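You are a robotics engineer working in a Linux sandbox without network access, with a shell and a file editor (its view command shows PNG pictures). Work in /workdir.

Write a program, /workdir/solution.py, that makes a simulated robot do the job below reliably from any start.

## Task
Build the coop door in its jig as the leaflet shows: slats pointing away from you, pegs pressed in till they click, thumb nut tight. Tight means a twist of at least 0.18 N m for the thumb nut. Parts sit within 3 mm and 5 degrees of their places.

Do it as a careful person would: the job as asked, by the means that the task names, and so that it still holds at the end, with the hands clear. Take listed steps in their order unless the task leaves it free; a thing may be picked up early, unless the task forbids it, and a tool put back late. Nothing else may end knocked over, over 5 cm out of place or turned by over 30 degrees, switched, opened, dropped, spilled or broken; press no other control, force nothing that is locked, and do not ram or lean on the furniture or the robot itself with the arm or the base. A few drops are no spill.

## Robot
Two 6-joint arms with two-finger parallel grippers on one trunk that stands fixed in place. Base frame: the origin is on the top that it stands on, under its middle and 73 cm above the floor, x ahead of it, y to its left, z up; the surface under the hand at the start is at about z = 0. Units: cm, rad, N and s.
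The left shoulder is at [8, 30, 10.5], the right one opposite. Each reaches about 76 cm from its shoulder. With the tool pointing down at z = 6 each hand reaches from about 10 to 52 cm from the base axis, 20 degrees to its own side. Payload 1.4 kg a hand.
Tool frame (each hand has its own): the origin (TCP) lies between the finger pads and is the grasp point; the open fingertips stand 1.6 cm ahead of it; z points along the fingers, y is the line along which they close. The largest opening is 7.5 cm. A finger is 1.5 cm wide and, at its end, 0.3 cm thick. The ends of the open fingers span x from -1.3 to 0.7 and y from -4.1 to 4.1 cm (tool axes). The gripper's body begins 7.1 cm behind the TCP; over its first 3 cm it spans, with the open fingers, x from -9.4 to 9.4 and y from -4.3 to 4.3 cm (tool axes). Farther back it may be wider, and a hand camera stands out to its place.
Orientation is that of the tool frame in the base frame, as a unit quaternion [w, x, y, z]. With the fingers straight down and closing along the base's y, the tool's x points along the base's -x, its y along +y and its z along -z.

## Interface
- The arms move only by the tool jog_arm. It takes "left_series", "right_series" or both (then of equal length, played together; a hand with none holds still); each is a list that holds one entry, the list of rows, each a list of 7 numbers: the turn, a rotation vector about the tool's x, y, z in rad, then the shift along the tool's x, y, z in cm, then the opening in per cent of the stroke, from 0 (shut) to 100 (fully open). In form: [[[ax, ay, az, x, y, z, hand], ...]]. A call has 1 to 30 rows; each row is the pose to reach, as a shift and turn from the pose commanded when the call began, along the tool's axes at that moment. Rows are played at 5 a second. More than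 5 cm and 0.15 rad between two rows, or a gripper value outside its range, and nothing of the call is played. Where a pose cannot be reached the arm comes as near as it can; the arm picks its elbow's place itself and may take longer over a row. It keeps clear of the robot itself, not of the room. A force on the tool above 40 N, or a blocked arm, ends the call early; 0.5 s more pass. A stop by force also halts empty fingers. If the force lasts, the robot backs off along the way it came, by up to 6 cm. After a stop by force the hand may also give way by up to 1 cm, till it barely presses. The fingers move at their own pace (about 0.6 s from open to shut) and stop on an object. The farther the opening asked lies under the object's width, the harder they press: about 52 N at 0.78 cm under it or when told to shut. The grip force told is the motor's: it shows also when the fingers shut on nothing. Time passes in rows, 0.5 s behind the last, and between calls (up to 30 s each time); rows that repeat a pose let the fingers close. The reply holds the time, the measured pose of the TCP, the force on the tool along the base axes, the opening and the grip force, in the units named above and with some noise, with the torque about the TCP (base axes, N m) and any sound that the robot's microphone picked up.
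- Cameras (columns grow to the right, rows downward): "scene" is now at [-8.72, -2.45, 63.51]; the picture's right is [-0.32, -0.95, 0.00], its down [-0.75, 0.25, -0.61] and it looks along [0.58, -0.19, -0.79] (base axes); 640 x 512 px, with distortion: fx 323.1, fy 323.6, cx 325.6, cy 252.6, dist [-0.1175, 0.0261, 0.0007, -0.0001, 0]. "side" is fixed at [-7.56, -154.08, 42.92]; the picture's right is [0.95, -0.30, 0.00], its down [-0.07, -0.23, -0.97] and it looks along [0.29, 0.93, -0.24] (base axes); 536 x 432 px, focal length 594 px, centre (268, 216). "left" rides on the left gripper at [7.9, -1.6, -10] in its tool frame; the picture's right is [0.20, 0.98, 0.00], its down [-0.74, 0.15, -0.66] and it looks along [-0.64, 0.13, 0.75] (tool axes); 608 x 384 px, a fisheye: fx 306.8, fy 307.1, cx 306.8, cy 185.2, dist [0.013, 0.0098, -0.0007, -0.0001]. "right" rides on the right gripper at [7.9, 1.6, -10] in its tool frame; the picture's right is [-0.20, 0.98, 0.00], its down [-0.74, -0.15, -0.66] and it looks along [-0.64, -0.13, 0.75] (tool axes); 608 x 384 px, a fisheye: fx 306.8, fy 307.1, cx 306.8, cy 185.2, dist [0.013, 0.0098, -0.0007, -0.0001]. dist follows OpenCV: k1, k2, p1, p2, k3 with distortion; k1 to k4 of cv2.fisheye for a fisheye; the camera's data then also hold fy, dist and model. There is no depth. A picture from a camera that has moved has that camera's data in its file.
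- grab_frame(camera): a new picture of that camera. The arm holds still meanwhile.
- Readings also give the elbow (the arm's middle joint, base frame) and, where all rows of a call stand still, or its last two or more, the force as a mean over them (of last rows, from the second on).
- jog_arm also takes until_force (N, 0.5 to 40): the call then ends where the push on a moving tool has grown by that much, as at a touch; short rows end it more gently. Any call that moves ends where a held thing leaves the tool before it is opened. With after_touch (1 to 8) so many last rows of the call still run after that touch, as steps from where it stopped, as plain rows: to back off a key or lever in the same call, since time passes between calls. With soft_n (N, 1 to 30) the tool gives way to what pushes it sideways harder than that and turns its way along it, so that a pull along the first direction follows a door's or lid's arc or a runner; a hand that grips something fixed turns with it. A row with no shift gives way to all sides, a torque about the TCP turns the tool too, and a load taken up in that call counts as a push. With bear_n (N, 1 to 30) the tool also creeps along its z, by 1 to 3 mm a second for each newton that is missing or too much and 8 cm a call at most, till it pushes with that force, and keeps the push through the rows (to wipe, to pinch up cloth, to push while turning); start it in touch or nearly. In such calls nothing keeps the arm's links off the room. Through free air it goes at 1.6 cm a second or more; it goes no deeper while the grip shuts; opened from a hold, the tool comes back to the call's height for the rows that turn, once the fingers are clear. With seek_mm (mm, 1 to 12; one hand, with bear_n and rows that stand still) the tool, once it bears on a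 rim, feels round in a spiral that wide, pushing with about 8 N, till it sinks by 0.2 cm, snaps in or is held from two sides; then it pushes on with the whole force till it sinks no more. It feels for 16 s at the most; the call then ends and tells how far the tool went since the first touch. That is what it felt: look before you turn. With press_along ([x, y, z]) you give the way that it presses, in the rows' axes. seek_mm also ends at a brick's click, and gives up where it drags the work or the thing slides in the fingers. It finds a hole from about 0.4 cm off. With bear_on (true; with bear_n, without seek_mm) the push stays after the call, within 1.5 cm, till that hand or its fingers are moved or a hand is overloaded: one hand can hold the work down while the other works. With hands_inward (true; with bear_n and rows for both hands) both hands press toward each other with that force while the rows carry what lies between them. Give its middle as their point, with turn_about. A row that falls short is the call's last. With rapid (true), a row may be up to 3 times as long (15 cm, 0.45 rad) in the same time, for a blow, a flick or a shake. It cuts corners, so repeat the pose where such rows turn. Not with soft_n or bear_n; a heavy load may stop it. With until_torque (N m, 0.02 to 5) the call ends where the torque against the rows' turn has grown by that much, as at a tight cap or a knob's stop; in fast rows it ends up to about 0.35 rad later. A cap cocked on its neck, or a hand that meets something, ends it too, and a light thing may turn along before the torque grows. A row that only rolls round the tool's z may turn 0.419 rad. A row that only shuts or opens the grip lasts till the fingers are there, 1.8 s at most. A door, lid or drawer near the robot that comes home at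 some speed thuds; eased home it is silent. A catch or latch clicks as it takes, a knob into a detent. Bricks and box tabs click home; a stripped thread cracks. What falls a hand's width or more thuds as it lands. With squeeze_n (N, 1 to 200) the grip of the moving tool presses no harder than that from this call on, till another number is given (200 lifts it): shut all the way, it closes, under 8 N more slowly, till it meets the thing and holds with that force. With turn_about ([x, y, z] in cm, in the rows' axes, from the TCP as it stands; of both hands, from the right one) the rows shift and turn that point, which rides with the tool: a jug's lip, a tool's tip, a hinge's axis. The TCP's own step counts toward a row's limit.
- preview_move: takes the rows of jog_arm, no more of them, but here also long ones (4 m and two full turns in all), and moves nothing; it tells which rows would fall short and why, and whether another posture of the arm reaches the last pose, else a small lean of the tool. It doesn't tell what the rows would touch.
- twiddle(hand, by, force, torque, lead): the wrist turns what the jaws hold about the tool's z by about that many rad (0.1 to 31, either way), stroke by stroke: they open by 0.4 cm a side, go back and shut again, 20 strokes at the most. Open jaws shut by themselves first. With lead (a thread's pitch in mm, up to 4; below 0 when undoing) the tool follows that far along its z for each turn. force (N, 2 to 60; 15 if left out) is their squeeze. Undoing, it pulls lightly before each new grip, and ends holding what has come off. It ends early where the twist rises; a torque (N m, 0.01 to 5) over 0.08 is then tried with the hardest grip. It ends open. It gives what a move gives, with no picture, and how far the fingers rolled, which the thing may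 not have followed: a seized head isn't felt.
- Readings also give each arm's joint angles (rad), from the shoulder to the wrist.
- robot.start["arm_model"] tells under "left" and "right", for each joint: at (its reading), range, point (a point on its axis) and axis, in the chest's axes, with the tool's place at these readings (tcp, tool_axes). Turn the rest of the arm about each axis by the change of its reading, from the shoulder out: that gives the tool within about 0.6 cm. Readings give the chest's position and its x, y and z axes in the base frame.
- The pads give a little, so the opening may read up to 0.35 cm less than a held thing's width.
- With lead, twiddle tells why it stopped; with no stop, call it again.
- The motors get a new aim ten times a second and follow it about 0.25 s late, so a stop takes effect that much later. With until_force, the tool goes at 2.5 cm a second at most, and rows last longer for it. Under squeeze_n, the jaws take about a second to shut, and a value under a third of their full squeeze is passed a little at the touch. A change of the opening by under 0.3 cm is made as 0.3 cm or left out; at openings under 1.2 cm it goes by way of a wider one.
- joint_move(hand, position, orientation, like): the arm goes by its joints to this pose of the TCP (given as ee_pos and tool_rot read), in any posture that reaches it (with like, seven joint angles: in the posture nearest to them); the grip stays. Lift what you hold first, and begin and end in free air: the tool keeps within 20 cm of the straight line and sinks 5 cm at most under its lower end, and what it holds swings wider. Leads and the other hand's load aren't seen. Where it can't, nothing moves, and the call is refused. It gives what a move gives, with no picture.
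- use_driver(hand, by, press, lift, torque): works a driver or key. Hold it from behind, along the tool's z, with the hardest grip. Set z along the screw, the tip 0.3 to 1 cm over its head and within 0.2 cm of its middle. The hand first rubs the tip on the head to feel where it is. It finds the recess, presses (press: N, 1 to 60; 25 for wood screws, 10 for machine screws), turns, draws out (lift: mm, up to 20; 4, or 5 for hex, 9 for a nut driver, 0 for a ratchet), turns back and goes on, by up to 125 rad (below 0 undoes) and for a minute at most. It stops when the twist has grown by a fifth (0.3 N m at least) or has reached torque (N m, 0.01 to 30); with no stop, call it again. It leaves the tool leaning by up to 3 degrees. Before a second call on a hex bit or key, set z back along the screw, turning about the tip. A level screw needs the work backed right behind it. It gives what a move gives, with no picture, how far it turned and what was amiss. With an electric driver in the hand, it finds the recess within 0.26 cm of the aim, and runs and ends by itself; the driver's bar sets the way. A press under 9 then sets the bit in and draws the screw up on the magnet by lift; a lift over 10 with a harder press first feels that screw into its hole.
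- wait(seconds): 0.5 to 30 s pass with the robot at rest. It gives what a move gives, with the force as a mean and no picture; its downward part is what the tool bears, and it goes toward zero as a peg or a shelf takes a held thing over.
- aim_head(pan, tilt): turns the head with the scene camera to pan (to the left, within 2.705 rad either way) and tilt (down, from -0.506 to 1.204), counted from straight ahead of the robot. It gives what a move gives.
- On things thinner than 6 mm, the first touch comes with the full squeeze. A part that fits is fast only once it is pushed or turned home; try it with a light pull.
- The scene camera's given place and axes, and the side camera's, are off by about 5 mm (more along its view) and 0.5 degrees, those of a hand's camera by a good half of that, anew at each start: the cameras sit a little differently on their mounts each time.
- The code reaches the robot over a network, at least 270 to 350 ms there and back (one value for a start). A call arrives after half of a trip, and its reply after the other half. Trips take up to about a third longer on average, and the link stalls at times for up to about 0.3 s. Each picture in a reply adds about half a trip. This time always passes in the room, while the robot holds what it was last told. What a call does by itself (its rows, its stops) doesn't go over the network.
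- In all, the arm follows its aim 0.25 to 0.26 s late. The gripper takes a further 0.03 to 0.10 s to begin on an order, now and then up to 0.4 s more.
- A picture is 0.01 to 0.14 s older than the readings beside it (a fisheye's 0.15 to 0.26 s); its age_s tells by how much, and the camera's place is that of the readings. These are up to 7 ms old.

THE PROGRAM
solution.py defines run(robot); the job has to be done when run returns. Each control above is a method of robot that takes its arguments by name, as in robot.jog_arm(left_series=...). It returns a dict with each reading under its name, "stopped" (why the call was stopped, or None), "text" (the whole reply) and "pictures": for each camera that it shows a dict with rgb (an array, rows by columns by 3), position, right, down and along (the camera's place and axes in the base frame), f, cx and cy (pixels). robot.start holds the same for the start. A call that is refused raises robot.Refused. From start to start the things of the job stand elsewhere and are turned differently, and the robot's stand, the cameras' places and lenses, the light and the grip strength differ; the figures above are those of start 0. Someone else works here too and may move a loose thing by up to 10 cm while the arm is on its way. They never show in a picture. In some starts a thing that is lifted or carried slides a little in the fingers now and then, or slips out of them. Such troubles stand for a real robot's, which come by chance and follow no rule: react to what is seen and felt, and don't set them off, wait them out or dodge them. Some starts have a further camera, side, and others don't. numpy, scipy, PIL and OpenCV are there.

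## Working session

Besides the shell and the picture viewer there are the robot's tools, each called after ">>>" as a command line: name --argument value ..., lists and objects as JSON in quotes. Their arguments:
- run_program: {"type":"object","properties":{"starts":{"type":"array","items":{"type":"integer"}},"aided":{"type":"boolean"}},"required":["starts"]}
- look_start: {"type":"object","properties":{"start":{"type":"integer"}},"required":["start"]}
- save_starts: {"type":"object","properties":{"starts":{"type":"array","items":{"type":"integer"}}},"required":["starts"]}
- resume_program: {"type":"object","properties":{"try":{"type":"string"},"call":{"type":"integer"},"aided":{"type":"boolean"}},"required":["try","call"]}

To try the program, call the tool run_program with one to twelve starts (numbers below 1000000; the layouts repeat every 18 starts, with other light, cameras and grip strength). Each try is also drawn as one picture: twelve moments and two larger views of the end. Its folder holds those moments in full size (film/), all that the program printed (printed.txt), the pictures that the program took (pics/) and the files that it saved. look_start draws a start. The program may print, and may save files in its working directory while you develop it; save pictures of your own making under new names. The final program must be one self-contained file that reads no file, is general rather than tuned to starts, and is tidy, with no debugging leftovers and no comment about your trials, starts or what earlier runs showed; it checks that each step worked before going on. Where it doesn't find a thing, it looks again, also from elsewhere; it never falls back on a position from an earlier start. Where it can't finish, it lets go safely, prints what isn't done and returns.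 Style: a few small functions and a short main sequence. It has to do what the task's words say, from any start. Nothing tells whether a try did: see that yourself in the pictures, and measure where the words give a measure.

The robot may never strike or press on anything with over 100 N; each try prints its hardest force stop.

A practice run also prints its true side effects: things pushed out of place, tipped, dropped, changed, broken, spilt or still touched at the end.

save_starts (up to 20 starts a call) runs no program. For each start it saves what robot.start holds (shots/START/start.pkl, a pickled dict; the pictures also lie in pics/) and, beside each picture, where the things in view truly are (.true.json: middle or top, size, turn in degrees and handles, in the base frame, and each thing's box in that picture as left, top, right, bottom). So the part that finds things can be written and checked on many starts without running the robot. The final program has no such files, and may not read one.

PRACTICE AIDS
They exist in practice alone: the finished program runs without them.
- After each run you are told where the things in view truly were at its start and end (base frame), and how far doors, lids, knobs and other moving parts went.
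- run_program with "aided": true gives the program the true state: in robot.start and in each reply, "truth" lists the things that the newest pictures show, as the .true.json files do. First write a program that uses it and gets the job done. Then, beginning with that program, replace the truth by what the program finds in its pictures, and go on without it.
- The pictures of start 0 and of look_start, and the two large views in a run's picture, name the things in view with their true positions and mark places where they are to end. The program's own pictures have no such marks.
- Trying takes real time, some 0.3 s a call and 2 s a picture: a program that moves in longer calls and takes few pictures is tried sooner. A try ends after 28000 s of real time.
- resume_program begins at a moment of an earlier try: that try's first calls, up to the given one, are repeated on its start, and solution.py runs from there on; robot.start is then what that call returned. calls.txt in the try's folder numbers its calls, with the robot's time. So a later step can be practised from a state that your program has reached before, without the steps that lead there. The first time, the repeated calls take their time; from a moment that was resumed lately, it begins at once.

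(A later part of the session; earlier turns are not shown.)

```bash
cd /workdir && cat src/50_find.py src/60_plan.py src/70_bench.py
```

```text
# ---------------------------------------------------------------- finding things

LYING = np.array([3, 3, 0, 0, 0, 0.5])      # how far a fit may shift and turn a thing that lies flat


def outline(view, pieces, M):
    """Points on a thing's outline as the camera sees it (in the thing's axes), with their outward picture normals."""
    eye, points, normals = view.pose[:3, 3], [], []
    shadows = [((carry(M, p) - eye)[:, :2] / np.maximum(eye[2] - carry(M, p)[:, 2:], 0.1)).astype(np.float32) for p in pieces]
    spacing = np.clip(np.ptp(np.concatenate(pieces)) / 30, 0.2, 0.6)
    for piece, shadow in zip(pieces, shadows):
        hull = piece[cv2.convexHull(shadow, returnPoints=False)[:, 0]]
        for a, b in zip(hull, np.roll(hull, -1, 0)):
            count = int(np.ceil(norm(b - a) / spacing))
            for point in a + (b - a) * ((np.arange(count) + 0.5) / count)[:, None]:
                way = carry(M, [point])[0] - eye
                if not any(cv2.pointPolygonTest(cv2.convexHull(other), tuple(way[:2] / max(-way[2], 0.1)), False) > 0
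                           for other in shadows if other is not shadow):
                    points.append(point)
                    normals.append((b - a) / norm(b - a))
    points = np.array(points)
    along = view.pixel(carry(M, points + 0.01 * np.array(normals))) - view.pixel(carry(M, points))
    return points, along[:, ::-1] * [-1, 1] / norm(along, axis=1, keepdims=True)


def find_edges(view, kind, pixels, normals, reach):
    """How far out along each normal the kind's colour ends, whether that place is in view and whether it ends there."""
    steps = np.arange(-np.ceil(reach) - 3, np.ceil(reach) + 3.1, 0.5)
    tones, clear = view.sample(pixels[:, None] + steps[:, None] * normals[:, None])
    inside, weights = tones[:, :3].mean(1), [0.4 if kind.tones[0] else 0, 1, 1]
    alike = clear[:, 0] & (kind.likeness(*inside.T) > 0.5)
    own = np.median(inside[alike], 0) if alike.sum() > 3 else kind.tones
    contrast = (own - tones[:, -3:].mean(1)) * weights
    contrast = np.where(clear[:, -1:] & (norm(contrast, axis=1, keepdims=True) > 0.04), contrast, kind.tones * weights)
    size = np.maximum(norm(contrast, axis=1), 0.06)
    drop = -ndimage.gaussian_filter1d((tones * weights * contrast[:, None]).sum(2) / size[:, None] ** 2, 2, axis=1, order=1)
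    clear = ndimage.minimum_filter1d(clear, 7, axis=1)
    rows, at = np.arange(len(pixels)), (drop * clear * np.exp(-0.5 * (steps / reach) ** 2))[:, 4:-4].argmax(1) + 4
    before, peak, after = (drop[rows, at + i] for i in (-1, 0, 1))
    shift = steps[at] + 0.5 * np.clip((after - before) / np.maximum(2 * (2 * peak - before - after), 1e-9), -1, 1)
    within = kind.likeness(*(sum(tones[rows, np.maximum(at - i, 0)] for i in (4, 5, 6)) / 3).T)
    return shift, clear[:, len(steps) // 2], clear[rows, at] & (peak > 0.04) & (within > 0.3)


def find_hole(view, M, reach=0.7, step=0.04):
    """The middle of a dark round hole near the origin of M, in its plane; None if none is in clear view."""
    x, y = np.mgrid[-reach - 0.8:reach + 0.8:step, -reach - 0.8:reach + 0.8:step]
    points = carry(M, np.dstack([x, y, 0 * x]))
    tones, clear = view.sample(view.pixel(points))
    light, r = np.exp(tones[..., 0]), np.hypot(*np.ogrid[-19:20, -19:20]) * step
    core, ring = (cv2.filter2D(light, -1, np.float32(part / part.sum())) for part in (r < 0.35, (r > 0.55) & (r < 0.75)))
    best = np.unravel_index(np.where(np.hypot(x, y) < reach, core / ring, 9).argmin(), x.shape)
    away = np.hypot(x - x[best], y - y[best])
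    if core[best] > 0.65 * ring[best] or not clear[away < 0.7].all():
        return None
    dark = ramp(light, 0.8 * ring[best], 0.5 * (ring[best] + core[best])) * (away < 0.62)
    return (points * dark[..., None]).sum((0, 1)) / dark.sum()


def fit_pose(view, kind, guess, freedom=LYING, reaches=(1.0, 0.5, 0.25, 0.15)):
    """Moves a thing's pose till its outline and holes lie on the picture's.

    Returns the pose, the share of the outline in view, and the share of that which the picture bears out.
    """
    x, M = np.zeros(6), guess
    for reach in reaches:
        points, normals = outline(view, kind.pieces, M)
        pixels = view.pixel(carry(M, points))
        scale = view.focal[0] / np.median(norm(carry(M, points) - view.pose[:3, 3], axis=1))
        shift, shown, found = find_edges(view, kind, pixels, normals, max(reach * scale, 2))
        if found.sum() < 6:
            return M, shown.mean(), 0.0
        targets = (pixels + shift[:, None] * normals)[found]
        holes = [(hole, find_hole(view, M @ pose(hole))) for hole in kind.holes if reach < 0.3]
        holes = np.reshape([pair for pair in holes if pair[1] is not None], (-1, 2, 3))

        def residuals(x):
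            M = guess @ pose(*(x * freedom).reshape(2, 3))
            edges = ((view.pixel(carry(M, points[found])) - targets) * normals[found]).sum(1)
            edges /= (1 + (edges / max(0.8, 0.4 * reach * scale)) ** 2) ** 0.25
            return np.r_[edges, 8 * (view.pixel(carry(M, holes[:, 0])) - view.pixel(holes[:, 1])).ravel(), x]

        x = least_squares(residuals, x, max_nfev=8).x
        M = guess @ pose(*(x * freedom).reshape(2, 3))
    found[found] = np.abs(residuals(x)[:found.sum()]) < 1.1
    ends = np.abs(points[:, 1]) < 0.47 * kind.width
    agreed = [(found & shown & part).sum() / max((shown & part).sum(), 1) for part in (True, ends)]
    return M, min(shown.mean(), 2 * shown[ends].mean()), min(agreed[0], agreed[1] + 0.15)


def candidates(view, kind, level):
    """Rough poses at which the kind's footprint matches its colour in the view from above."""
    step, eye = np.clip(kind.width / 8, 0.2, 0.5), view.pose[:3, 3]
    reach = 2.2 * (eye[2] - level)
    low, high = np.maximum(TABLE[0], eye[:2] - reach), np.minimum(TABLE[1], eye[:2] + reach)
    points, tones, clear = view.plan(low, high, level + kind.height / 2, step)
    clear &= norm(points[..., :2] - eye[:2], axis=2) < reach
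    votes = np.float32((kind.likeness(*np.moveaxis(tones, -1, 0)) - 0.4) * clear)
    half = int((kind.length / 2 + 2.5) / step)
    yaws = np.arange(0, 360 if kind is PEG else min(kind.period, 180), min(45, 140 / kind.length))
    scores = []
    for yaw in yaws:
        shape = np.zeros((2 * half + 1,) * 2, np.uint8)
        for piece in kind.pieces:
            corners = carry(flat(0, 0, 0, yaw), piece)[:, 1::-1] / step + half
            cv2.fillConvexPoly(shape, cv2.convexHull(np.int32(16 * corners)), 1, shift=4)
        away = ndimage.distance_transform_edt(1 - shape) * step
        ring = (away > 0.3) & (away < 0.4 + 3 * step)
        scores.append(cv2.filter2D(votes, -1, np.float32(shape / shape.sum() - ring / ring.sum()), borderType=cv2.BORDER_CONSTANT))
    best, turn, found = np.max(scores, 0), np.argmax(scores, 0), []
    while best.max() > 0.38 and len(found) < 12:
        at = np.unravel_index(best.argmax(), best.shape)
        found.append(flat(*points[at][:2], level, yaws[turn[at]]))
        local = np.abs(carry(inv(found[-1]), points))
        best[(local[..., 0] < 0.5 * kind.length + 0.5) & (local[..., 1] < 0.5 * kind.width + 0.8)] = 0
    return found


def same(kind, M, other):
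    """Whether two things of a kind can't lie at both of these poses."""
    x, y, z = np.abs((inv(M) @ other)[:3, 3])
    return x < 0.7 * kind.length and y < 0.8 * kind.width and z < 1


def find(view, kind, level=0.0):
    """The poses of all things of this kind that lie at the level in good view."""
    found = []
    for guess in candidates(view, kind, level):
        fits = [fit_pose(view, kind, guess @ about(2, turn)) for turn in np.arange(0.0, kind.period, 180)]
        M, shown, agreed = max(fits, key=lambda fit: fit[2])
        bored = kind is not NUT or find_hole(view, M @ up(NUT_THICK), 0.3) is not None
        if shown > 0.6 and agreed > (0.84 if kind is PEG else 0.6) and bored and not any(same(kind, M, other) for other in found):
            found.append(M)
    return found


def largest_patch(view, low, height, gap, test):
    """The points of a level plane that make the largest patch whose tones pass the test, bridging gaps of some cells."""
    points, tones, clear = view.plan(low, TABLE[1], height, 0.25)
    passed = ndimage.binary_opening(clear & test(*np.moveaxis(cv2.GaussianBlur(tones, (0, 0), 0.7), -1, 0)))
    labels, count = ndimage.label(ndimage.binary_dilation(passed, iterations=gap))
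    labels *= passed
    return points[labels == 1 + np.bincount(labels.ravel())[1:].argmax()][:, :2] if count else np.zeros((0, 2))


def find_frame(view):
    """The pose of the red door frame, its long side across x; None if it isn't in full view."""
    patch = largest_patch(view, TABLE[0], FRAME_TOP, 1, lambda light, red, yellow: red > 0.27)
    middle, sides, angle = cv2.minAreaRect(np.float32(patch))
    return flat(*middle, 0, wrap(angle, 90)) if np.abs(np.sort(sides) - [23, 32]).max() < 2.5 else None


def find_leaflet(view, frame):
    """The pose of the pale leaflet that leans behind the jig, from its foot; None if it isn't in view."""
    patch = largest_patch(view, frame[:2, 3] + [13, -45], 0, 6,
                          lambda light, red, yellow: (light > -0.1) & (abs(red + 0.095) < 0.04) & (abs(yellow + 0.135) < 0.045))
    if len(patch) < 2000:
        return None
    front = np.percentile(patch[:, 0], 0.5)
    foot = patch[patch[:, 0] < front + 4, 1]
    return flat(front - 0.5, (foot.min() + foot.max()) / 2) @ about(1, LEAFLET_LEAN)


# ---------------------------------------------------------------- planning

def gaps(points, solids):
    """Each point's distance from the nearest solid (a pose, and points whose bounding box it fills)."""
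    least, spread = np.full(points.shape[:-1], 8.0), points.reshape(-1, 3)
    low, high = spread.min(0) - 8, spread.max(0) + 8
    for M, corners in solids:
        if (carry(M, corners).min(0) < high).all() and (carry(M, corners).max(0) > low).all():
            out = np.abs(carry(inv(M), points) - (corners.min(0) + corners.max(0)) / 2) - np.ptp(corners, axis=0) / 2
            least = np.minimum(least, norm(np.maximum(out, 0), axis=-1) + np.minimum(out.max(-1), 0))
    return least


def skin(kind):
    """Points along the edges of a kind's bounding box."""
    corners = box(*np.transpose([kind.points.min(0), kind.points.max(0)]))
    return np.concatenate(np.linspace(corners[:4], corners[4:], int(kind.length / 1.2) + 2))


def clearance(arm, q, opening, solids, cargo=np.zeros((0, 3)), tips_free=0.0):
    """The least room round the arm, its hand and its cargo (points in the tool frame) at each set of joint angles.

    The lowest 'tips_free' cm of room over the table are not asked of the fingers and the cargo.
    """
    near = np.r_[finger_points(opening, 3).reshape(-1, 3), cargo]
    balls = np.r_[np.c_[near, np.zeros(len(near))], BODY, [[*arm.mount[:3, 3] + [0.6, 0, -0.7], 1.9]]]
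    places = carry(arm.stand(arm.errors), arm.chain(q)[1])
    links = np.stack([places[:, 4], places[:, 3], 0.7 * places[:, 3] + 0.3 * places[:, 2]], 1)
    points = np.concatenate([carry(arm.true(q), balls[:, :3]), links], 1)
    floor = points[..., 2] + np.r_[np.full(len(near), tips_free), np.zeros(points.shape[1] - len(near))]
    upper_arm = norm(points[:, :, None] - np.linspace(places[:, 1], places[:, 2], 8, axis=1)[:, None], axis=3).min(2) - 4.5
    room = np.min([gaps(points, solids), floor, WALL - points[..., 1], upper_arm], 0) - np.r_[balls[:, 3], 3.8, 3.8, 3.2]
    return room.min(1) - 3 * (np.abs(q[:, None] - arm.barred).max(2) < 0.15).any(1)


def leeway(arm, q):
    """How far the nearest joint is from the end of its range, in degrees."""
    return np.degrees(np.minimum(q - arm.limits[0], arm.limits[1] - q).min(-1))


def route(arm, end, solids, cargo):
    """Joint waypoints to the joint angles 'end': straight there if that is clear, else over the top or drawn in."""
    ends = np.array([arm.q, end])
    poses, routes, worst = arm.true(ends), [[end]], []
    for height in (9, 12, 16):
        tops = arm.solve(up(np.maximum(height - poses[:, 2, 3], 0)) @ poses, ends)[0]
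        drawn = [np.r_[q[0], 0.1, 1.6, 1.1, q[4:]] for q in tops]
        routes += [[*tops, end], [tops[0], *drawn, tops[1], end]]
    rooms = clearance(arm, ends, arm.opening, solids, cargo)
    for waypoints in routes:
        rows = np.array(arm.rows(waypoints, 1.2))
        wanted = (rooms - 0.2 + 0.15 * norm(arm.true(rows)[:, None, :3, 3] - poses[:, :3, 3], axis=2)).min(1)
        worst.append((clearance(arm, rows, arm.opening, solids, cargo) - np.minimum(wanted, 2)).min())
        if worst[-1] > 0:
            break
    return routes[int(np.argmax(worst))]


def rate(arm, tools, opening, solids):
    """How good each tool pose is to work at: room round it (1 cm counts in full) and joint range. Below 0 is unfit."""
    q, reached = arm.solve(tools)
    above, also = arm.solve(up(HOVER) @ tools, q)
    score, good = np.full(len(tools), -9.0), reached & also
    if good.any():
        room = clearance(arm, q[good], opening, solids, tips_free=0.9)
        room = np.minimum(room, clearance(arm, (q + above)[good] / 2, opening, solids))
        score[good] = np.minimum(room, 1) - np.clip(1 - np.minimum(leeway(arm, q), leeway(arm, above))[good] / 12, 0, 1) * 0.3
    return score


def grips(places, height, yaws, tilts, leans=0):
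    """Tool poses, in a thing's axes, for every mix of places along it, yaws, tilts and leans."""
    x, yaw, tilt, lean = combos(places, yaws, tilts, leans)
    return flat(x, 0, height + abs(lean) / 120, yaw) @ about(0, lean) @ pinch(0, 0, 0, 0, tilt)


HOVER = 3.5
HEAD = carry(PEG_LYING, [[0, 0, 3.2]])[0]
# The grips with which each kind is built in, best first, and those that only serve to lay it down elsewhere.
WORK_GRIPS = {BRACE: grips(0, 0.9, [0, 180], [15, 25, 5]), SLAT: grips(-4, 0.8, 0, [15, 8, 22]),
              PEG: grips(HEAD[0], HEAD[2], 0, 42), BUTTON: grips(0, 0.75, [0, 180], [10, 0, 20]),
              NUT: tool(0, 0, 2.2, np.arange(22.5, 360, 45))}
SPARE_GRIPS = {BRACE: grips([0, -3, 3, -6, 6], 0.95, [0, 180], [0, 20, 35, -15]),
               SLAT: grips([0, -3, 3, -6, 6], 0.9, [0, 180], [0, 20, 35]),
               PEG: grips(HEAD[0], HEAD[2], [0, 180, 20, -20, 160, -160, 40, -40, 140, -140], [0, 15, -20, 30, 44], [0, -20, 20]),
               NUT: grips(0, 0.95, np.arange(22.5, 360, 45), [0, 20, -20, 35, 44]),
               BUTTON: grips([0, -2, 2], 0.9, [0, 180, 25, -25, 155, -155], [0, 20, -20, 35, 44])}
SPARE_GRIPS[BUTTON] = np.r_[SPARE_GRIPS[BUTTON], grips(0, 0.9, [90, -90], [0, 20, 35, 44])]


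def span(kind, grip):
    """How wide a kind is between the fingers of a grip."""
    part = kind.pieces[0] if kind.length < 5 else box((-0.7, 0.7), (-kind.width / 2, kind.width / 2), (0, 1))
    return np.ptp(part @ grip[:3, 1]) if abs(grip[0, 1]) < 0.95 else kind.length


class Plan:
    """How to take a thing: the arm, the grip in the thing's axes, the opening, and the spot to lay it at, if any."""

    def __init__(self, score, arm=None, grip=None, opening=None, spot=None):
        self.score, self.arm, self.grip, self.opening, self.spot = score, arm, grip, opening, spot


def plan_grip(arm, kind, M, solids):
    """The best work grip on a thing at M."""
    work, opening = WORK_GRIPS[kind], kind.width + 1.3
    score = rate(arm, M @ work, opening, solids) - np.linspace(0, 0.03, len(work))
    return Plan(score.max(), arm, work[score.argmax()], opening)


def free_spots(arm, kind, solids):
    """Free places on the table where the arm could take such a thing with a work grip, and their scores."""
    bearing, radius, turn = combos(np.arange(-100, 91, 5), np.arange(22, 46, 3), np.arange(-90, 91, 30 if kind.length < 9 else 15))
    spots = flat(*(arm.base[:2, None] + radius * [np.cos(np.radians(bearing)), np.sin(np.radians(bearing))]), 0, bearing + turn)
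    points = carry(spots, skin(kind))
    inland = np.minimum(points[..., :2] - TABLE[0], TABLE[1] - points[..., :2]).min((1, 2)) - 4
    room = np.minimum(gaps(points, solids).min(1), inland)
    keep = np.argsort(np.random.default_rng(0).random(len(room)) - np.minimum(room, 3.5))[:min(500, (room > 1).sum())]
    worth = np.minimum(room[keep] / 3, rate(arm, spots[keep] @ WORK_GRIPS[kind][0], kind.width + 1.3, solids))
    return spots[keep][worth > 0.3], worth[worth > 0.3]


def plan_relay(builder, arms, kind, M, solids):
    """The best way for one of the arms to move a thing from M to a spot from which the builder can build it in."""
    (spots, worth), spare, best = free_spots(builder, kind, solids), SPARE_GRIPS[kind], Plan(-9)
    spans = np.round([span(kind, grip) for grip in spare], 1)
    awkward = (np.abs(spare[:, 0, 1]) * 0.6 * (kind is not NUT) + np.abs(spare[:, 2, 1]) * 0.6 + (1 + spare[:, 2, 2]) / 2
               + np.abs(carry(spare, [PAD])[:, 0, 0] - HEAD[0] * (kind is PEG)) / 30)
    for arm, margin in [(arm, margin) for arm in arms for margin in (1.3, 0.6) if len(spots)]:
        openings, taking = np.minimum(spans + margin + (arm.side == "left"), 7.5), np.zeros(len(spare))
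        for opening in np.unique(openings):
            taking[openings == opening] = rate(arm, M @ spare[openings == opening], opening, solids)
        taking = np.minimum(taking, margin - 0.3) - awkward
        for i in np.argsort(-taking)[:12]:
            if taking[i] > best.score + 0.05:
                laying = np.minimum(rate(arm, spots @ spare[i], openings[i], solids), worth)
                score = taking[i] + np.minimum(laying - 0.5, 0) + 0.2 * (laying - 1) - norm(spots[:, :2, 3] - M[:2, 3], axis=1) / 300
                best = max(best, Plan(score.max(), arm, spare[i], openings[i], spots[score.argmax()]), key=lambda plan: plan.score)
    return best


def lookouts(arm, points, solids, near):
    """Joint angles from which the hand's camera shows the points: close, steep and like the tool pose 'near' first."""
    yaw, tilt, slant, far = combos(np.arange(0, 360, 20), [-15, 0, 20, 40], [15, 27, 40], [16, 20, 25, 31])
    aims = arm.mount[:3, 3] * [1, 0, 1] + far[:, None] * np.c_[-np.sin(np.radians(slant)), 0 * far, np.cos(np.radians(slant))]
    tools = tool(*points.mean(0), yaw, tilt) @ pose(-aims)
    shown = arm.lens.sample(arm.lens.project(carry(inv(tools @ arm.eye()), points)))[1].mean(1)
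    score = 4 * shown - far / 20 - np.maximum(tilt + slant - 20, 0) / 50 - norm((tools - near)[:, :3, :3], axis=(1, 2)) / 4
    q, reached = arm.solve(tools)
    score, q = score[reached], q[reached]
    if len(q):
        score += 5 * np.minimum(clearance(arm, q, 7.5, solids) - 1.8, 0)
    return q[np.argsort(-score)]


# ---------------------------------------------------------------- the bench: what lies where

POLE, FOOT, FOOT_PLATE = box((-5, 5), (-5, 5), (0, 12)), box((-4.5, 4.5), (-4.5, 4.5), (0, 15)), box((-4, 4), (-10, 10), (0, 0.4))
PARKED = {"left": [0, -0.3, 1.6, 0.6, 1.57, 0], "right": [-1.3, -0.3, 1.6, 0.6, 1.57, 0]}
# Views for measuring an arm and searching the table: bearing and distance from its foot, height, yaw from the bearing, tilt.
FRAME_VIEWS = [(4, -7, 14, -20, 0), (4, -5, 14, 0, 12), (8, -3, 12, -60, 0), (-5, -3, 12, 70, 0), (0, -1, 12, -95, -25),
               (5, 2, 12, 95, -35), (0, 3, 12, 0, 38)]      # bearing and distance count from the frame's
TABLE_VIEWS = {"right": [(-12, 24, 14, 0, 0), (-20, 42, 13, 0, 20), (-28, 32, 12, -80, 0), (-35, 46, 13, 0, 30), (-38, 24, 13, 0, 5),
                         (-48, 38, 12, 70, 25), (-55, 42, 13, 0, 15), (-62, 24, 14, 0, 0), (-75, 32, 12, -80, 20), (-82, 36, 12, 0, 30),
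                         (-92, 24, 13, 0, 0), (-60, 26, 12, 90, 0), (-20, 22, 12, -90, 0), (30, 22, 13, 90, 0)],
               "left": [(-20, 24, 14, 0, 5), (-35, 30, 14, 0, 0), (-5, 22, 14, 0, 0), (-5, 36, 12, 0, 30), (-10, 42, 13, 0, 10),
                        (-20, 36, 13, -70, 0), (-12, 30, 11, -95, -10), (-30, 26, 13, 60, 10), (-28, 40, 10, 20, 40), (-42, 36, 13, 0, 0)]}


class Thing:
    """A loose thing, where it was last seen and from how far."""

    def __init__(self, kind, M, distance=99.0):
        self.kind, self.pose, self.distance = kind, M, distance


class Bench:
    def __init__(self, robot):
        self.robot, self.things, self.frame, self.held, self.stud = robot, [], None, None, None
        self.right, self.left = self.arms = Arm(robot, "right"), Arm(robot, "left")
        self.fixed = [(flat(0, 0), POLE)] + [(flat(*arm.base[:2]), part) for arm in self.arms for part in (FOOT, FOOT_PLATE)]

    def all(self, kind):
        return [thing for thing in self.things if thing.kind is kind]

    def solids(self, but=None):
        return self.fixed + [(thing.pose, piece) for thing in self.things if thing is not but for piece in thing.kind.pieces]

    def go(self, arm, end, cargo=np.zeros((0, 3)), settle=False):
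        """Takes an arm to joint angles, after parking the other one."""
        other = self.left if arm is self.right else self.right
        if end is not PARKED[arm.side]:
            self.park(other)
        for _ in range(3):
            if arm.follow(route(arm, end, self.solids(), cargo), settle=settle):
                return
            arm.barred = np.r_[arm.barred, [arm.q]]
            arm.move(up(3) @ arm.aim(), 1.0)
        arm.barred = np.r_[arm.barred, [end]]
        raise Lost

    def travel(self, arm, goal, cargo=np.zeros((0, 3)), settle=False):
        self.go(arm, arm.solve(goal)[0], cargo, settle)

    def park(self, arm):
        if np.abs(arm.q - PARKED[arm.side]).max() > 0.05:
            self.go(arm, PARKED[arm.side])

    def snap(self, arm):
        view = arm.snap()
        view.balance(arm.tone)
        hide_hand(view, view.pose @ inv(arm.eye()), arm.read("gripper_width"))
        return view

    def notice(self, view, kinds):
        """Brings the list of things up to date with a picture. Returns those it shows."""
        shown = []
        for M, corners in self.fixed:
            view.hide(carry(M, corners))
        for kind in kinds:
            for M in find(view, kind):
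                new = Thing(kind, M, norm(M[:3, 3] - view.pose[:3, 3]))
                old = [thing for thing in self.all(kind) if thing not in shown and same(kind, M, thing.pose)]
                closer = [thing for thing in old if thing.distance < 0.75 * new.distance and norm((thing.pose - M)[:3, 3]) < 1.5]
                shown.append(closer[0] if closer else new)
                self.things = [thing for thing in self.things if thing not in old] + shown[-1:]
            for thing in self.all(kind):
                middle = 0.6 * skin(kind) + 0.4 * kind.points.mean(0)
                tones, clear = view.sample(view.pixel(carry(thing.pose, middle))[None])
                near = norm(thing.pose[:3, 3] - view.pose[:3, 3]) < 1.7 * view.pose[2, 3]
                if thing not in shown and near and clear.mean() > 0.9 and kind.likeness(*tones[0].T).mean() < 0.15:
                    self.things.remove(thing)
        return shown

    def overview(self, pan=-0.25, tilt=0.92):
        """A picture of the head's camera, with the arms out of the way."""
        for arm in self.arms:
            self.park(arm)
        self.robot.aim_head(pan=pan, tilt=tilt)
        view = View(self.robot.grab_frame(camera="scene")["pictures"]["scene"])
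        view.balance(table_tone(view))
        return view

    def find_jig(self):
        for pan, tilt in ((-0.25, 0.92), (-0.5, 0.8), (0, 1.0)):
            view = self.overview(pan, tilt)
            frame = find_frame(view)
            leaflet = None if frame is None else find_leaflet(view, frame)
            if leaflet is not None:
                self.frame = frame
                self.fixed += [(frame, part) for part in JIG] + [(leaflet, LEAFLET)]
                return self.notice(view, [BRACE, SLAT, BLOCK])
        raise Trouble("the frame and the leaflet aren't to be seen")

    def tour(self, arm, stations):
        """Pictures of the hand's camera from stations round the arm's foot."""
        arm.opening = 7.5
        for bearing, radius, height, yaw, tilt in stations:
            x, y = arm.base[:2] + radius * np.array([np.cos(np.radians(bearing)), np.sin(np.radians(bearing))])
            q, reached = arm.solve(tool(x, y, height, bearing + yaw, tilt))
            if reached and clearance(arm, q[None], 7.5, self.fixed)[0] > 2:
                self.go(arm, q, settle=True)
                yield arm.snap()

    def measure(self, arm, stations, holes, doubt):
        """Fits an arm's errors on a tour of the stations. Returns the tour's pictures."""
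        views = list(self.tour(arm, stations))
        arm.tone = np.median([table_tone(view) for view in views], 0)
        for view in views:
            view.balance(arm.tone)
        calibrate(arm, views, holes, doubt)
        for view in views:
            hide_hand(view, view.pose @ inv(arm.eye()), 7.5)
        return views

    def survey(self):
        """Finds the jig and the parts, and measures both arms' errors."""
        self.find_jig()
        holes = np.concatenate([carry(thing.pose, SLAT.holes) for thing in self.all(SLAT)])
        for view in self.measure(self.left, TABLE_VIEWS["left"], holes, 0.7):
            self.notice(view, [SLAT])
        x, y = self.frame[:2, 3] - self.right.base[:2]
        stations = list(np.add(FRAME_VIEWS, [np.degrees(np.arctan2(y, x)), np.hypot(x, y), 0, 0, 0])) + TABLE_VIEWS["right"]
        for view in self.measure(self.right, stations, carry(self.frame, HOLES), 0.03):
            self.notice(view, [PEG, BUTTON, NUT, BLOCK])

    def search(self, kind):
        """Looks all over the table for a kind of thing."""
        self.notice(self.overview(), [BRACE, SLAT, BUTTON])
        for arm in self.arms:
            for view in self.tour(arm, TABLE_VIEWS[arm.side]) if not self.all(kind) else []:
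                view.balance(arm.tone)
                hide_hand(view, view.pose @ inv(arm.eye()), 7.5)
                self.notice(view, KINDS)
                if self.all(kind):
                    return

    def inspect(self, kind, seat, freedom=LYING):
        """Looks at a part that was just built in. Returns its pose, or None if it isn't at its seat."""
        arm = self.right
        arm.opening = 7.5
        self.go(arm, lookouts(arm, carry(seat, skin(kind)), self.solids(), arm.aim())[0], settle=True)
        M, shown, agreed = fit_pose(self.snap(arm), kind, seat, np.array(freedom), (0.4, 0.25, 0.15))
        print('   inspect', kind.name, 'shown %.2f agreed %.2f' % (shown, agreed), twist(inv(seat) @ M) * [57.3, 57.3, 57.3, 1, 1, 1])      # DEV
        return M if agreed > 0.5 else None

    def look(self, arm, thing, near):
        """Looks at a thing from close by. Returns it as it lies now, or None if it is gone."""
        arm.opening = 7.5
        stations = lookouts(arm, carry(thing.pose, skin(thing.kind)), self.solids(), near)
        for _ in range(3):
            if len(stations):
                self.go(arm, stations[0], settle=True)
                thing.distance = 99.0
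                shown = [new for new in self.notice(self.snap(arm), KINDS if arm is self.right else [SLAT]) if new.kind is thing.kind]
                apart = [norm((new.pose - thing.pose)[:3, 3]) for new in shown]
                if shown and min(apart) < 0.4 * thing.kind.length + 1:
                    return shown[int(np.argmin(apart))]
                if thing not in self.things:
                    return None
                stations = stations[np.abs(stations - stations[0]).max(1) > 0.5]
        self.things.remove(thing)
```

```bash
cd /workdir && cat src/75_carry.py src/80_steps.py src/90_main.py
```

```text
# ---------------------------------------------------------------- taking and carrying

class Held:
    """A thing in a hand: its pose in the tool frame, and the opening at which it was gripped."""

    def __init__(self, arm, kind, M):
        self.arm, self.kind, self.pose, self.width = arm, kind, M, arm.read("gripper_width")

    def there(self):
        return abs(self.arm.read("gripper_width") - self.width) < 0.3 * self.width

    def tool_for(self, goal):
        """The tool pose that puts the thing at the goal."""
        return goal @ inv(self.pose)

    def where(self):
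        return self.arm.where() @ self.pose


def check_hold(bench, held, freedom, reaches=(0.35, 0.25, 0.15)):
    """Measures how the thing sits in the hand. Returns the picture, and the thing's pose in the tool frame or None."""
    view = bench.snap(held.arm)
    hand = view.pose @ inv(held.arm.eye())
    M, shown, agreed = fit_pose(view, held.kind, hand @ held.pose, np.array(freedom), reaches)
    print('   hold', held.kind.name, 'shown %.2f agreed %.2f' % (shown, agreed), twist(inv(hand @ held.pose) @ M) * [57.3, 57.3, 57.3, 1, 1, 1])      # DEV
    return view, inv(hand) @ M if agreed > 0.4 else None


def take(bench, arm, kind, M, grip, opening):
    """Shuts the fingers on a thing at M, with a grip given in its axes. None if they don't find it there."""
    arm.opening = opening
    bench.travel(arm, up(HOVER) @ M @ grip)
    if arm.settle(M @ grip, within=0.15) < 0.6:
        width = arm.grip(0)
        held = Held(arm, kind, inv(grip) @ pose(M[:3, :3].T @ (M @ grip - arm.where())[:3, 3] * [1, 0, 1]))
        print('   take', kind.name, M[:3, 3], round(heading(M)), 'off', (arm.where() - M @ grip)[:3, 3], 'width', held.width)      # DEV
        if 0.75 * kind.width - 0.2 < width < opening - 0.15:
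            bench.held = held
            return held
        arm.grip(opening)
    arm.move(up(HOVER) @ M @ grip, 1.2)


def pick(bench, thing, plan):
    """Grips a loose thing and lifts it."""
    held = take(bench, plan.arm, thing.kind, thing.pose, plan.grip, plan.opening)
    if held is None:
        raise Lost
    if thing.kind.length > 10:
        seen = check_hold(bench, held, [0.5, 0.1, 0.05, 0, 0.002, 0.01])[1]
        if seen is None or norm((seen - held.pose)[:3, 3]) > 0.8:
            let_go(bench)
            raise Lost
    bench.things.remove(thing)
    held.arm.move(up(HOVER) @ held.arm.aim(), 1.2)
    return held


def bring(bench, goal, settle=True):
    """Carries the held thing to a pose in free air."""
    held = bench.held
    if held.there():
        bench.travel(held.arm, held.tool_for(goal), carry(held.pose, skin(held.kind)), settle)
    if not held.there():
        raise Lost


def let_go(bench, margin=1.0):
    held, bench.held = bench.held, None
    held.arm.grip(min(held.width + margin, 7.5))
    held.arm.move(up(HOVER) @ held.arm.aim(), 1.2)


def lay(bench, spot):
    """Puts the held thing down on the table."""
    held = bench.held
    bring(bench, up(HOVER) @ spot, False)
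    held.arm.move(held.tool_for(up(0.05) @ spot), 1.0, True)
    bench.things.append(Thing(held.kind, spot))
    let_go(bench, 1.4)


def free_hand(bench):
    """Lays down what a hand still holds, or notes where it fell."""
    held = bench.held
    if held and held.there():
        held.arm.move(up(HOVER) @ held.arm.aim(), 1.2)
        spots, worth = free_spots(bench.right, held.kind, bench.solids())
        score = np.minimum(rate(held.arm, held.tool_for(spots), held.width + 1.4, bench.solids()), worth)
        lay(bench, spots[(score - norm((spots - held.where())[:, :2, 3], axis=1) / 300).argmax()])
    elif held:
        bench.things.append(Thing(held.kind, flat(*held.where()[:2, 3], 0, heading(held.where()))))
        bench.held = None


def make_plan(bench, thing, arms):
    solids = bench.solids(thing)
    plan = plan_grip(bench.right, thing.kind, thing.pose, solids) if bench.right in arms else Plan(-9)
    return plan if plan.score > 0.25 else plan_relay(bench.right, arms, thing.kind, thing.pose, solids)


def choose(bench, kind):
    """The thing of a kind to take next, and how: one that can be built in as it lies, else the easiest to move."""
    things = sorted(bench.all(kind), key=lambda thing: norm(thing.pose[:2, 3] - bench.frame[:2, 3]))
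    direct = [plan_grip(bench.right, kind, thing.pose, bench.solids(thing)).score > 0.25 for thing in things]
    plans = []
    for thing in [thing for thing, fit in zip(things, direct) if fit] or things:
        plans.append((thing, make_plan(bench, thing, bench.arms if thing.pose[1, 3] > 0 else [bench.right])))
        if plans[-1][1].score > 0.25:
            break
    return max(plans, key=lambda pair: pair[1].score)


def fetch(bench, kind):
    """Takes a thing of this kind in a work grip, after laying it down more handily where that is needed."""
    for _ in range(8):
        if not bench.all(kind):
            bench.search(kind)
        if not bench.all(kind):
            raise Trouble(f"no {kind.name} is to be found")
        thing, first = choose(bench, kind)
        if first.score < -1.5:
            raise Trouble(f"the {kind.name} is out of reach")
        thing = bench.look(first.arm, thing, thing.pose @ first.grip)
        plan = make_plan(bench, thing, [first.arm]) if thing else Plan(-9)
        if plan.score > min(first.score, 0) - 0.4:
            held = pick(bench, thing, plan)
            if plan.spot is None:
                return held
            lay(bench, plan.spot)
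    raise Lost


# ---------------------------------------------------------------- the steps

TIGHT = 0.27      # N m on the nut, with a margin over the 0.18 asked
TAPS = sorted(zip(*combos(range(-2, 3), range(-2, 3))), key=lambda tap: np.hypot(tap[0], 1.1 * tap[1]))[:21]


def glide(held, goals, pace=0.5, rock=0.6):
    """Takes a held thing through poses, whatever it touches, and rocks it there. Returns how far above the last it stays."""
    arm = held.arm
    rows = arm.rows(arm.solve(held.tool_for(np.array(goals)), arm.q)[0], pace)
    arm.play(rows + (arm.shake(rows[-1], rock) if rock else rows[-1:]))
    print('   glide', (held.where() - goals[-1])[:3, 3], np.degrees(twist(inv(goals[-1]) @ held.where())[:3]), 'F', arm.read('wrist_force'), arm.read('ft_torque'), arm.read('gripper_width'))      # DEV
    if not held.there():
        raise Lost
    return (held.where() - goals[-1])[2, 3]


def best_seat(bench, seats, height=0.0):
    """Of some poses that are all right for the held thing, the handiest, as judged at a height above them."""
    held = bench.held
    tools = held.tool_for(up(height) @ seats)
    score = rate(held.arm, tools, held.width + 1, bench.solids()) - np.abs(held.arm.solve(tools)[0][:, 5]) / 50
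    return seats[score.argmax()]


def aside(held, goal, ahead, left=0.0, above=0.0):
    """The goal, shifted away from the hand's camera, to its left and upward."""
    yaw = heading(held.tool_for(goal)) + 180
    return flat(0, 0, 0, yaw) @ flat(ahead, left, above) @ flat(0, 0, 0, -yaw) @ goal


def enter(held, mouth, step):
    """Lowers a part into its hole or onto its stud, tapping round the place till it goes. Returns the pose at the mouth."""
    for ahead, left in TAPS:
        goal = aside(held, mouth, step * ahead, step * left)
        held.arm.settle(held.tool_for(up(0.4) @ goal))
        if glide(held, [up(-0.65) @ goal], 0.3, 0.5) < 0.3:
            return goal
        glide(held, [up(0.5) @ goal], rock=0)
    raise Lost


def fit_brace(bench):
    """Sets the brace's far end into its corner, then lowers the other and swings it till it drops in."""
    held = fetch(bench, BRACE)
    seat = best_seat(bench, bench.frame @ flat(0, 0, BRACE_SEAT, np.array([-58.0, 122.0])), 3)
    way = -np.sign(held.pose[0, 0])
    tip = flat(way * BRACE.length / 2, 0)

    def slanted(ahead, height, pitch, yaw=0.0):
        return seat @ tip @ flat(way * ahead, 0, height, yaw) @ about(1, way * pitch) @ inv(tip)

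    for swing in (3, 4.5, 6):
        bring(bench, slanted(-0.8, 2.5, 7), False)
        check_hold(bench, held, [1.0, 0.1, 0.15, 0, 0.05, 0.01])      # DEV
        held.arm.settle(held.tool_for(slanted(-0.8, 0.5, 7)))
        glide(held, [slanted(-0.6, 0, 7), slanted(0.9, -0.05, 7)])
        glide(held, [slanted(0.9, -0.1, 2.2, yaw) for yaw in (0, swing, -swing, swing / 2, 0)], 0.4)
        if glide(held, [slanted(0.4, -0.2, 0)]) < 0.55:
            let_go(bench)
            bench.inspect(BRACE, seat, [0.3, 0.3, 0.3, 0, 0.05, 0.02])
            return
        glide(held, [slanted(0, 0.5, 7), slanted(-0.8, 2.5, 7)], rock=0)
    raise Lost


def fit_slat(bench, groove):
    """Draws a slat back against the stop and lowers it into its groove."""
    held, seat = fetch(bench, SLAT), bench.frame @ flat(0, groove, FRAME_TOP)
    for _ in range(3):
        bring(bench, seat @ flat(0.6, 3, 2.5))
        seen = check_hold(bench, held, [1.0, 0.1, 0.15, 0, 0.05, 0.01])[1]
        held.pose = held.pose if seen is None else seen
        held.arm.move(held.tool_for(seat @ flat(0.6, 0, 2)))
        held.arm.settle(held.tool_for(seat @ flat(0.6, 0, 0.6)))
        glide(held, [seat @ flat(-0.5, 0, 0.5)])
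        glide(held, [seat @ flat(-0.5, y, -0.15) for y in (0, 0.6, -0.6, 0)], 0.3)
        glide(held, [seat @ flat(-0.2, 0, -0.05)])
        let_go(bench, 0.9)
        M = bench.inspect(SLAT, seat)
        if M is None or np.abs(carry(M, SLAT.holes) - carry(seat, SLAT.holes)).max() < 0.25:
            break
        held = take(bench, bench.right, SLAT, M, WORK_GRIPS[SLAT][0], SLAT.width + 0.9)
        glide(held, [up(2) @ M], rock=0)
    bench.fixed += [(seat, piece) for piece in SLAT.pieces]


def press(bench, place):
    """Presses a peg that stands in its hole with the shut fingers' ends. True if it clicked and is down."""
    arm = bench.right
    tools = tool(*place, DOOR_TOP + 1.2, np.arange(0, 360, 30.0)) @ pose([-0.2, 0, -1.6])
    home = tools[(rate(arm, tools, 0, bench.solids()) - norm((tools - arm.aim())[:, :3, :3], axis=(1, 2)) / 20).argmax()]
    arm.opening = 0
    bench.travel(arm, up(3) @ home)
    arm.settle(up(1.8) @ home)
    for depth in np.arange(0, 2.2, 0.3):
        clicked = "snap" in arm.sounds
        moved = arm.move(up(-depth) @ home, 0.3)
        off, force = (arm.where() - home)[:3, 3], arm.read("wrist_force")[2]
        print('   press %.1f' % depth, off, arm.read('wrist_force'), arm.sounds)      # DEV
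        if clicked or not moved or force > 32 or norm(off[:2]) > 0.45:
            break
    arm.move(up(HOVER) @ home, 1.2)
    return "snap" in arm.sounds and off[2] < 0.25


def fit_peg(bench, hole):
    """Stands a peg in its hole, through the slat into the frame, and presses it home."""
    held, mouth = fetch(bench, PEG), carry(bench.frame, [[*hole[:2], DOOR_TOP]])[0]
    goal = best_seat(bench, flat(*mouth, np.arange(0, 360, 10.0)) @ inv(PEG_LYING), -1.75)
    bring(bench, aside(held, goal, 2.3, 0, 0.9))
    view, seen = check_hold(bench, held, [0.02, 0.02, 0.5, 0, 0, 0])
    held.pose = held.pose if seen is None else seen
    place = find_hole(view, flat(*mouth))
    print('   hole', None if place is None else place - mouth)      # DEV
    goal = enter(held, goal if place is None else pose(place - mouth) @ goal, 0.25)
    held.arm.sounds = ""
    for _ in range(3):
        glide(held, [up(-1.1) @ goal] + [flat(x, y, -1.75) @ goal for x, y in [*circle(-0.35, 6), (0, 0)]], 0.3, 0.5)
        stands = held.where()
        let_go(bench, 0.9)
        if press(bench, (goal @ PEG_LYING)[:2, 3] if place is None else place[:2]):
            bench.fixed.append((flat(*mouth[:2], DOOR_TOP - 2.6), UPRIGHT_PEG[0]))
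            return
        held = take(bench, bench.right, PEG, stands, inv(held.pose), PEG.width + 1.2)
        if held is None:
            break
    raise Trouble("a peg doesn't click home")


def fit_button(bench):
    """Slips the turn button down the stud, along the slats."""
    held = fetch(bench, BUTTON)
    seat = best_seat(bench, bench.frame @ flat(*STUD, BOSS_TOP, np.array([0.0, 180.0])), 3)
    mouth = up(STUD_TOP - BOSS_TOP) @ seat
    bring(bench, aside(held, mouth, 0, 0, 0.9))
    seen = check_hold(bench, held, [1, 0.02, 0.02, 0, 0.03, 0.01])[1]
    held.pose = held.pose if seen is None else seen
    goal = enter(held, mouth, 0.14)
    for depth in (1.7, STUD_TOP - BOSS_TOP + 0.1):
        if glide(held, [up(-depth) @ goal], 0.3) > 0.5:
            raise Lost
    bench.stud = held.where()[:2, 3]
    let_go(bench, 0.8)
    bench.inspect(BUTTON, seat)
    bench.fixed += [(seat, piece) for piece in BUTTON.pieces]


def roll(arm, place, begin, end, **options):
    """Turns the upright tool about its own axis, from one yaw to another."""
    rows = arm.rows(arm.solve(tool(*place, np.linspace(begin, end, int(abs(end - begin) / 6.5) + 2)[1:]))[0], 1)
    return arm.play(rows + rows[-1:], **options)


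def regrip(arm, place, yaw):
    """Lets the nut go and takes it by other flats, as far back as the wrist allows. Returns the new yaw."""
    back = yaw + 45 * ((100 - yaw) // 45)
    arm.grip(NUT.width + 1)
    roll(arm, place, yaw, back)
    arm.settle(tool(*place, back))
    if abs(arm.grip(0) - NUT.width) > 0.6:
        raise Trouble("the thumb nut isn't on its stud")
    return back


def screw_down(arm, place):
    """Turns the nut, gripped at yaw 0, stroke by stroke till it seats, then little by little till it is tight."""
    yaw, drag = 0.0, [0.08]
    for _ in range(30):
        if roll(arm, place, yaw, -90, until_torque=0.12):
            drag.append(arm.read("ft_torque")[2])
            print('   stroke', arm.where()[:3, 3] - place, arm.read('wrist_force'), arm.read('ft_torque'), arm.read('gripper_width'))      # DEV
            yaw = regrip(arm, place, -90.0)
            continue
        yaw, twists = wrap(heading(arm.where()) + 180), [0, 0]
        yaw = regrip(arm, place, yaw) if yaw < -40 else yaw
        for yaw in yaw - np.arange(2, 48, 2.5):
            q = arm.solve(tool(*place, yaw), arm.q)[0]
            arm.play([q] + arm.shake(q, 0.5))
            twists.append(arm.read("ft_torque")[2] - np.median(drag))
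            print('   tight %.1f %.1f %.2f' % (yaw, wrap(heading(arm.where()) + 180), twists[-1]), arm.read('wrist_force'), arm.read('gripper_width'), arm.sounds)      # DEV
            if np.mean(twists[-2:]) > TIGHT:
                return
        yaw = regrip(arm, place, yaw)
    raise Trouble("the thumb nut doesn't get tight")


def fit_nut(bench):
    """Starts the thumb nut on the stud and screws it down."""
    held = fetch(bench, NUT)
    mouth = flat(*bench.stud, STUD_TOP, heading(tool(0, 0, 0) @ held.pose))
    bring(bench, up(0.9) @ mouth)
    seen = check_hold(bench, held, [1, 0.02, 0.02, 0, 0, 0])[1]
    held.pose = held.pose if seen is None else seen
    goal = enter(held, mouth, 0.14)
    glide(held, [up(-1.0) @ goal], 0.3, 0.5)
    screw_down(held.arm, np.r_[goal[:2, 3], held.tool_for(up(-0.9) @ goal)[2, 3]])
    let_go(bench, 1.3)
    bench.inspect(BUTTON, bench.frame @ flat(*STUD, BOSS_TOP))      # DEV


# ---------------------------------------------------------------- the job

def persist(bench, step, *args):
    """Does a step, anew where it miscarries."""
    for _ in range(6):
        try:
            free_hand(bench)
            return step(bench, *args)
        except Lost:
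            print('   LOST', _tb.format_exc().split('\n')[-5:-3])      # DEV
    raise Trouble("it keeps going wrong")




STEPS = ([("survey", Bench.survey), ("brace", fit_brace)]
         + [(f"slat {number}", fit_slat, groove) for number, groove in enumerate(GROOVES, 1)]
         + [(f"peg {number}", fit_peg, hole) for number, hole in enumerate(HOLES, 1)]
         + [("turn button", fit_button), ("thumb nut", fit_nut)])


def stand_clear(bench):
    """Lays down what is still held and draws both arms back."""
    for action in (free_hand, lambda _: bench.park(bench.right), lambda _: bench.park(bench.left)):
        try:
            action(bench)
        except (Lost, Trouble, bench.robot.Refused):
            print("An arm couldn't be drawn back all the way.")


def run(robot):
    bench, steps = Bench(robot), list(STEPS)
    try:
        while steps:
            persist(bench, *steps[0][1:])
            steps.pop(0)
    except (Trouble, robot.Refused) as reason:
        print(f"Not done: {', '.join(step[0] for step in steps)} ({reason}).")
    stand_clear(bench)
```

```bash
cd /workdir && cat dev/lib.py dev/tail.py dev/rs.py dev/e7.py dev/build.sh; ls tmp | head -100; ls runs
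```

```text
import sys,glob,pickle,json,time,os
from PIL import Image
for f in sorted(glob.glob('/workdir/src/[0-9]*.py')): exec(compile(open(f).read(),f,'exec'))
np.set_printoptions(suppress=True,linewidth=220,precision=2)
def load(run):
    D=pickle.load(open(f'/workdir/runs/{run}/log.pkl','rb')); fs=sorted((f for f in glob.glob(f'/workdir/runs/{run}/pics/*.png') if not os.path.basename(f).startswith('000')),key=lambda f:int(os.path.basename(f).split('_')[0])); i=len(fs)-sum(len(e['reply']['pictures']) for e in D['log'])
    for e in D['log']:
        for c,p in e['reply']['pictures'].items():
            assert c in fs[i],(c,fs[i]); p['file']=fs[i]; i+=1
    return D
def pic(p):
    p=dict(p)
    if 'rgb' not in p: p['rgb']=np.array(Image.open(p['file']).convert('RGB'))
    return p
class Still:
    class Refused(Exception): pass
    def __init__(s,start): s.start=start
def pics(D,cam): return [e['reply']['pictures'][cam] for e in D['log'] if cam in e['reply']['pictures']]
def truth(D):
    best=[]
    for e in D['log']:
        t=e['reply'].get('truth')
        if t and len(t)>len(best): best=t
    return best
def save(a,f='/workdir/tmp/a.png'): Image.fromarray(np.clip(a,0,255).astype(np.uint8)).save(f)
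def tile(ims,cols):
    h=max(i.shape[0] for i in ims); w=max(i.shape[1] for i in ims); W=np.zeros((h*(-(-len(ims)//cols)),w*cols,3),np.float32)
    for k,i in enumerate(ims): W[k//cols*h:k//cols*h+i.shape[0],k%cols*w:k%cols*w+i.shape[1]]=i
    return W

_D={}
def cached(run):
    if run not in _D: _D[run]=load(run)
    return _D[run]
def getview(run,call,side='right'):
    """Calibrated, balanced view of a logged grab; returns arm, view, hand pose."""
    D=cached(run); S=D['extra']['states']; st=S[min(S)]
    arm=D.setdefault('arm'+side,None) or Arm(Still(D['start']),side); D['arm'+side]=arm
    s=st['arms'][side=='left']; arm.errors=s['errors']; arm.tone=s['tone']
    arm.reply=next(e['reply'] for e in D['log'][call-2::-1] if side+'_joint angles' in e['reply']); arm.q=np.array(arm.read('joint angles'))[JOINTS]
    class R:
        def grab_frame(s,camera): return dict(pictures={camera:pic(D['log'][call-1]['reply']['pictures'][camera])})
    arm.robot=R(); view=Bench.snap(None,arm); view.truth=D['log'][call-1]['reply'].get('truth') or []; view.frame=st['frame']; view.fixed=st['fixed']
    return arm,view,view.pose@inv(arm.eye())
def grabs(run,side='right'): return [i for i,e in enumerate(cached(run)['log'],1) if side in e['reply']['pictures']]
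def draw(view,kind,M,im,col):
    p,_=outline(view,kind.pieces,M)
    for u,v in view.pixel(carry(M,np.r_[p,kind.holes])): cv2.circle(im,(int(u*16),int(v*16)),12,col,-1,shift=4)
def crop(view,im,point,half=45,zoom=3):
    u,v=view.pixel(np.array([point]))[0]
    return cv2.resize(cv2.getRectSubPix(np.float32(im),(2*half,2*half),(float(u),float(v))),None,fx=zoom,fy=zoom,interpolation=cv2.INTER_CUBIC)


# ---------------------------------------------------------------- DEV
import pickle as _pk, time as _tm, traceback as _tb
class Logger:
    def __init__(s, robot): s._r = robot; s.start = robot.start; s.log = []; s.Refused = robot.Refused; s.truth = robot.start.get('truth')
    def __getattr__(s, name):
        def call(**k):
            r = getattr(s._r, name)(**k)
            e = dict(r); e['pictures'] = {c: {a: b for a, b in p.items() if a != 'rgb'} for c, p in (r.get('pictures') or {}).items()}
            s.log.append(dict(name=name, args=k, reply=e))
            if r.get('truth'): s.truth = r['truth']
            if r.get('stopped'): print('  [%d] %s stopped: %s' % (len(s.log), name, r['stopped']))
            return r
        return call
_run = run
DEV = {"strip": True}
_print = print
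np.set_printoptions(suppress=True, linewidth=220, precision=2)
def print(*a):
    with open('out.txt', 'a') as f: _print('[%d]' % len(DEV['robot'].log), *a, file=f)
def run(robot):
    r = Logger(robot); DEV['robot'] = r; t = _tm.process_time()
    try: _run(r)
    except Exception as e: print(_tb.format_exc()); _print('CRASH', repr(e)[:100])
    finally:
        _pk.dump(dict(start=robot.start, log=r.log, extra={k: v for k, v in DEV.items() if k != 'robot'}), open('log.pkl', 'wb'))
        _print('calls', len(r.log), 'cpu %.0f' % (_tm.process_time() - t))
# dev helpers: keep / restore / report
def keep(bench):
    DEV.setdefault('states', {})[len(bench.robot.log) + DEV.get('base', 0)] = dict(frame=bench.frame, fixed=list(bench.fixed), things=[(KINDS.index(t.kind), t.pose, t.distance) for t in bench.things],
        arms=[dict(errors=a.errors, q=a.q, opening=a.opening, tone=a.tone, reply={k: v for k, v in a.reply.items() if k != 'pictures'}) for a in bench.arms])
def report(bench, tag, names=''):
    v = bench.robot.grab_frame(camera='right')
    print(tag, [(t['name'][-5:], t['centre'], t['yaw'], t['tilt']) for t in v.get('truth') or [] if abs(t['centre'][0] - 37) < 14 and abs(t['centre'][1] + 19) < 16 and names in t['name']])
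    keep(bench)
def restore(robot, run, call):
    import pickle
    D = pickle.load(open(f'/workdir/runs/{run}/log.pkl', 'rb')); S = D['extra']['states'][call]
    robot.start = D['start']; DEV['base'] = call
    bench = Bench(robot); bench.frame = S['frame']; bench.fixed += S['fixed'][5:]
    bench.things = [Thing(KINDS[k], M, d) for k, M, d in S['things']]
    for a, s in zip(bench.arms, S['arms']): a.__dict__.update(s)
    return bench


def run(robot):
    bench = Bench(robot)
    for name, *step in STEPS:
        print('STEP', name)
        try: persist(bench, *step)
        except (Trouble, robot.Refused) as e:
            print('TROUBLE', name, e); _print('TROUBLE', name, e)
            if name in ('survey', 'turn button'): break
        if name == 'survey': print('frame', bench.frame[:2, 3], [t.kind.name[-4:] for t in bench.things])
        report(bench, name, {'survey': 'xx', 'turn button': 'ut', 'thumb nut': 'ut'}.get(name, name.split()[0]))
    else:
        if DEV.get('strip'):
            arm = bench.right; place = np.r_[bench.stud, 8.6]; arm.opening = 3.8
            bench.travel(arm, tool(*bench.stud, 12, 80)); arm.settle(tool(*place, 80)); print('width', arm.grip(0))
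            for yaw in np.arange(75, -90, -5.0):
                q = arm.solve(tool(*place, yaw), arm.q)[0]; arm.play([q] + arm.shake(q, 0.5))
                print('strip %.0f %.1f' % (yaw, wrap(heading(arm.where()) + 180)), arm.read('ft_torque')[2], arm.read('gripper_width'), arm.sounds)
                if 'crack' in arm.sounds: break
            arm.grip(4); arm.move(up(3) @ arm.aim())
    stand_clear(bench)
#!/bin/bash
# usage: dev/build.sh [extra files...]   (dev build, with logger)
cd /workdir; cat src/[0-9]*.py "$@" dev/tail.py > solution.py; python3 -m py_compile solution.py && wc -l solution.py
a.png
b.png
c1.py
c10.py
c11.py
c2.py
c3.py
c4.py
c5.py
c6.py
c7.py
c8.py
c9.py
cal.pkl
cal2.pkl
cal3.pkl
cal4.pkl
f1.py
f2.py
f3.py
f4.py
f5.py
f6.py
f7.py
fake.py
g1.py
g2.py
g_a.txt
h1.py
i1.py
i2.py
i3.py
i4.py
k1.py
l1.py
l2.py
log.pkl
m.png
m0.png
m1.png
m2.png
o1.txt
o2.txt
p1.py
s1.py
v1.py
v2.py
v3.py
v4.py
views.pkl
views2.pkl
vp.pkl
002_start2
003_start2
004_start0
004_start5
005_start0
006_start10
006_start5
006_start7
007_start10
007_start23
007_start7
008_start2
008_start23
009_start16
009_start17
009_start2
009_start8
010_start2
011_start16
011_start17
011_start2
011_start8
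012_start16
012_start17
012_start2
013_start17
014_start17
015_start17
016_start17
017_start17
018_start1
018_start5
018_start7
018_start9
019_start1
019_start9
020_start9
```

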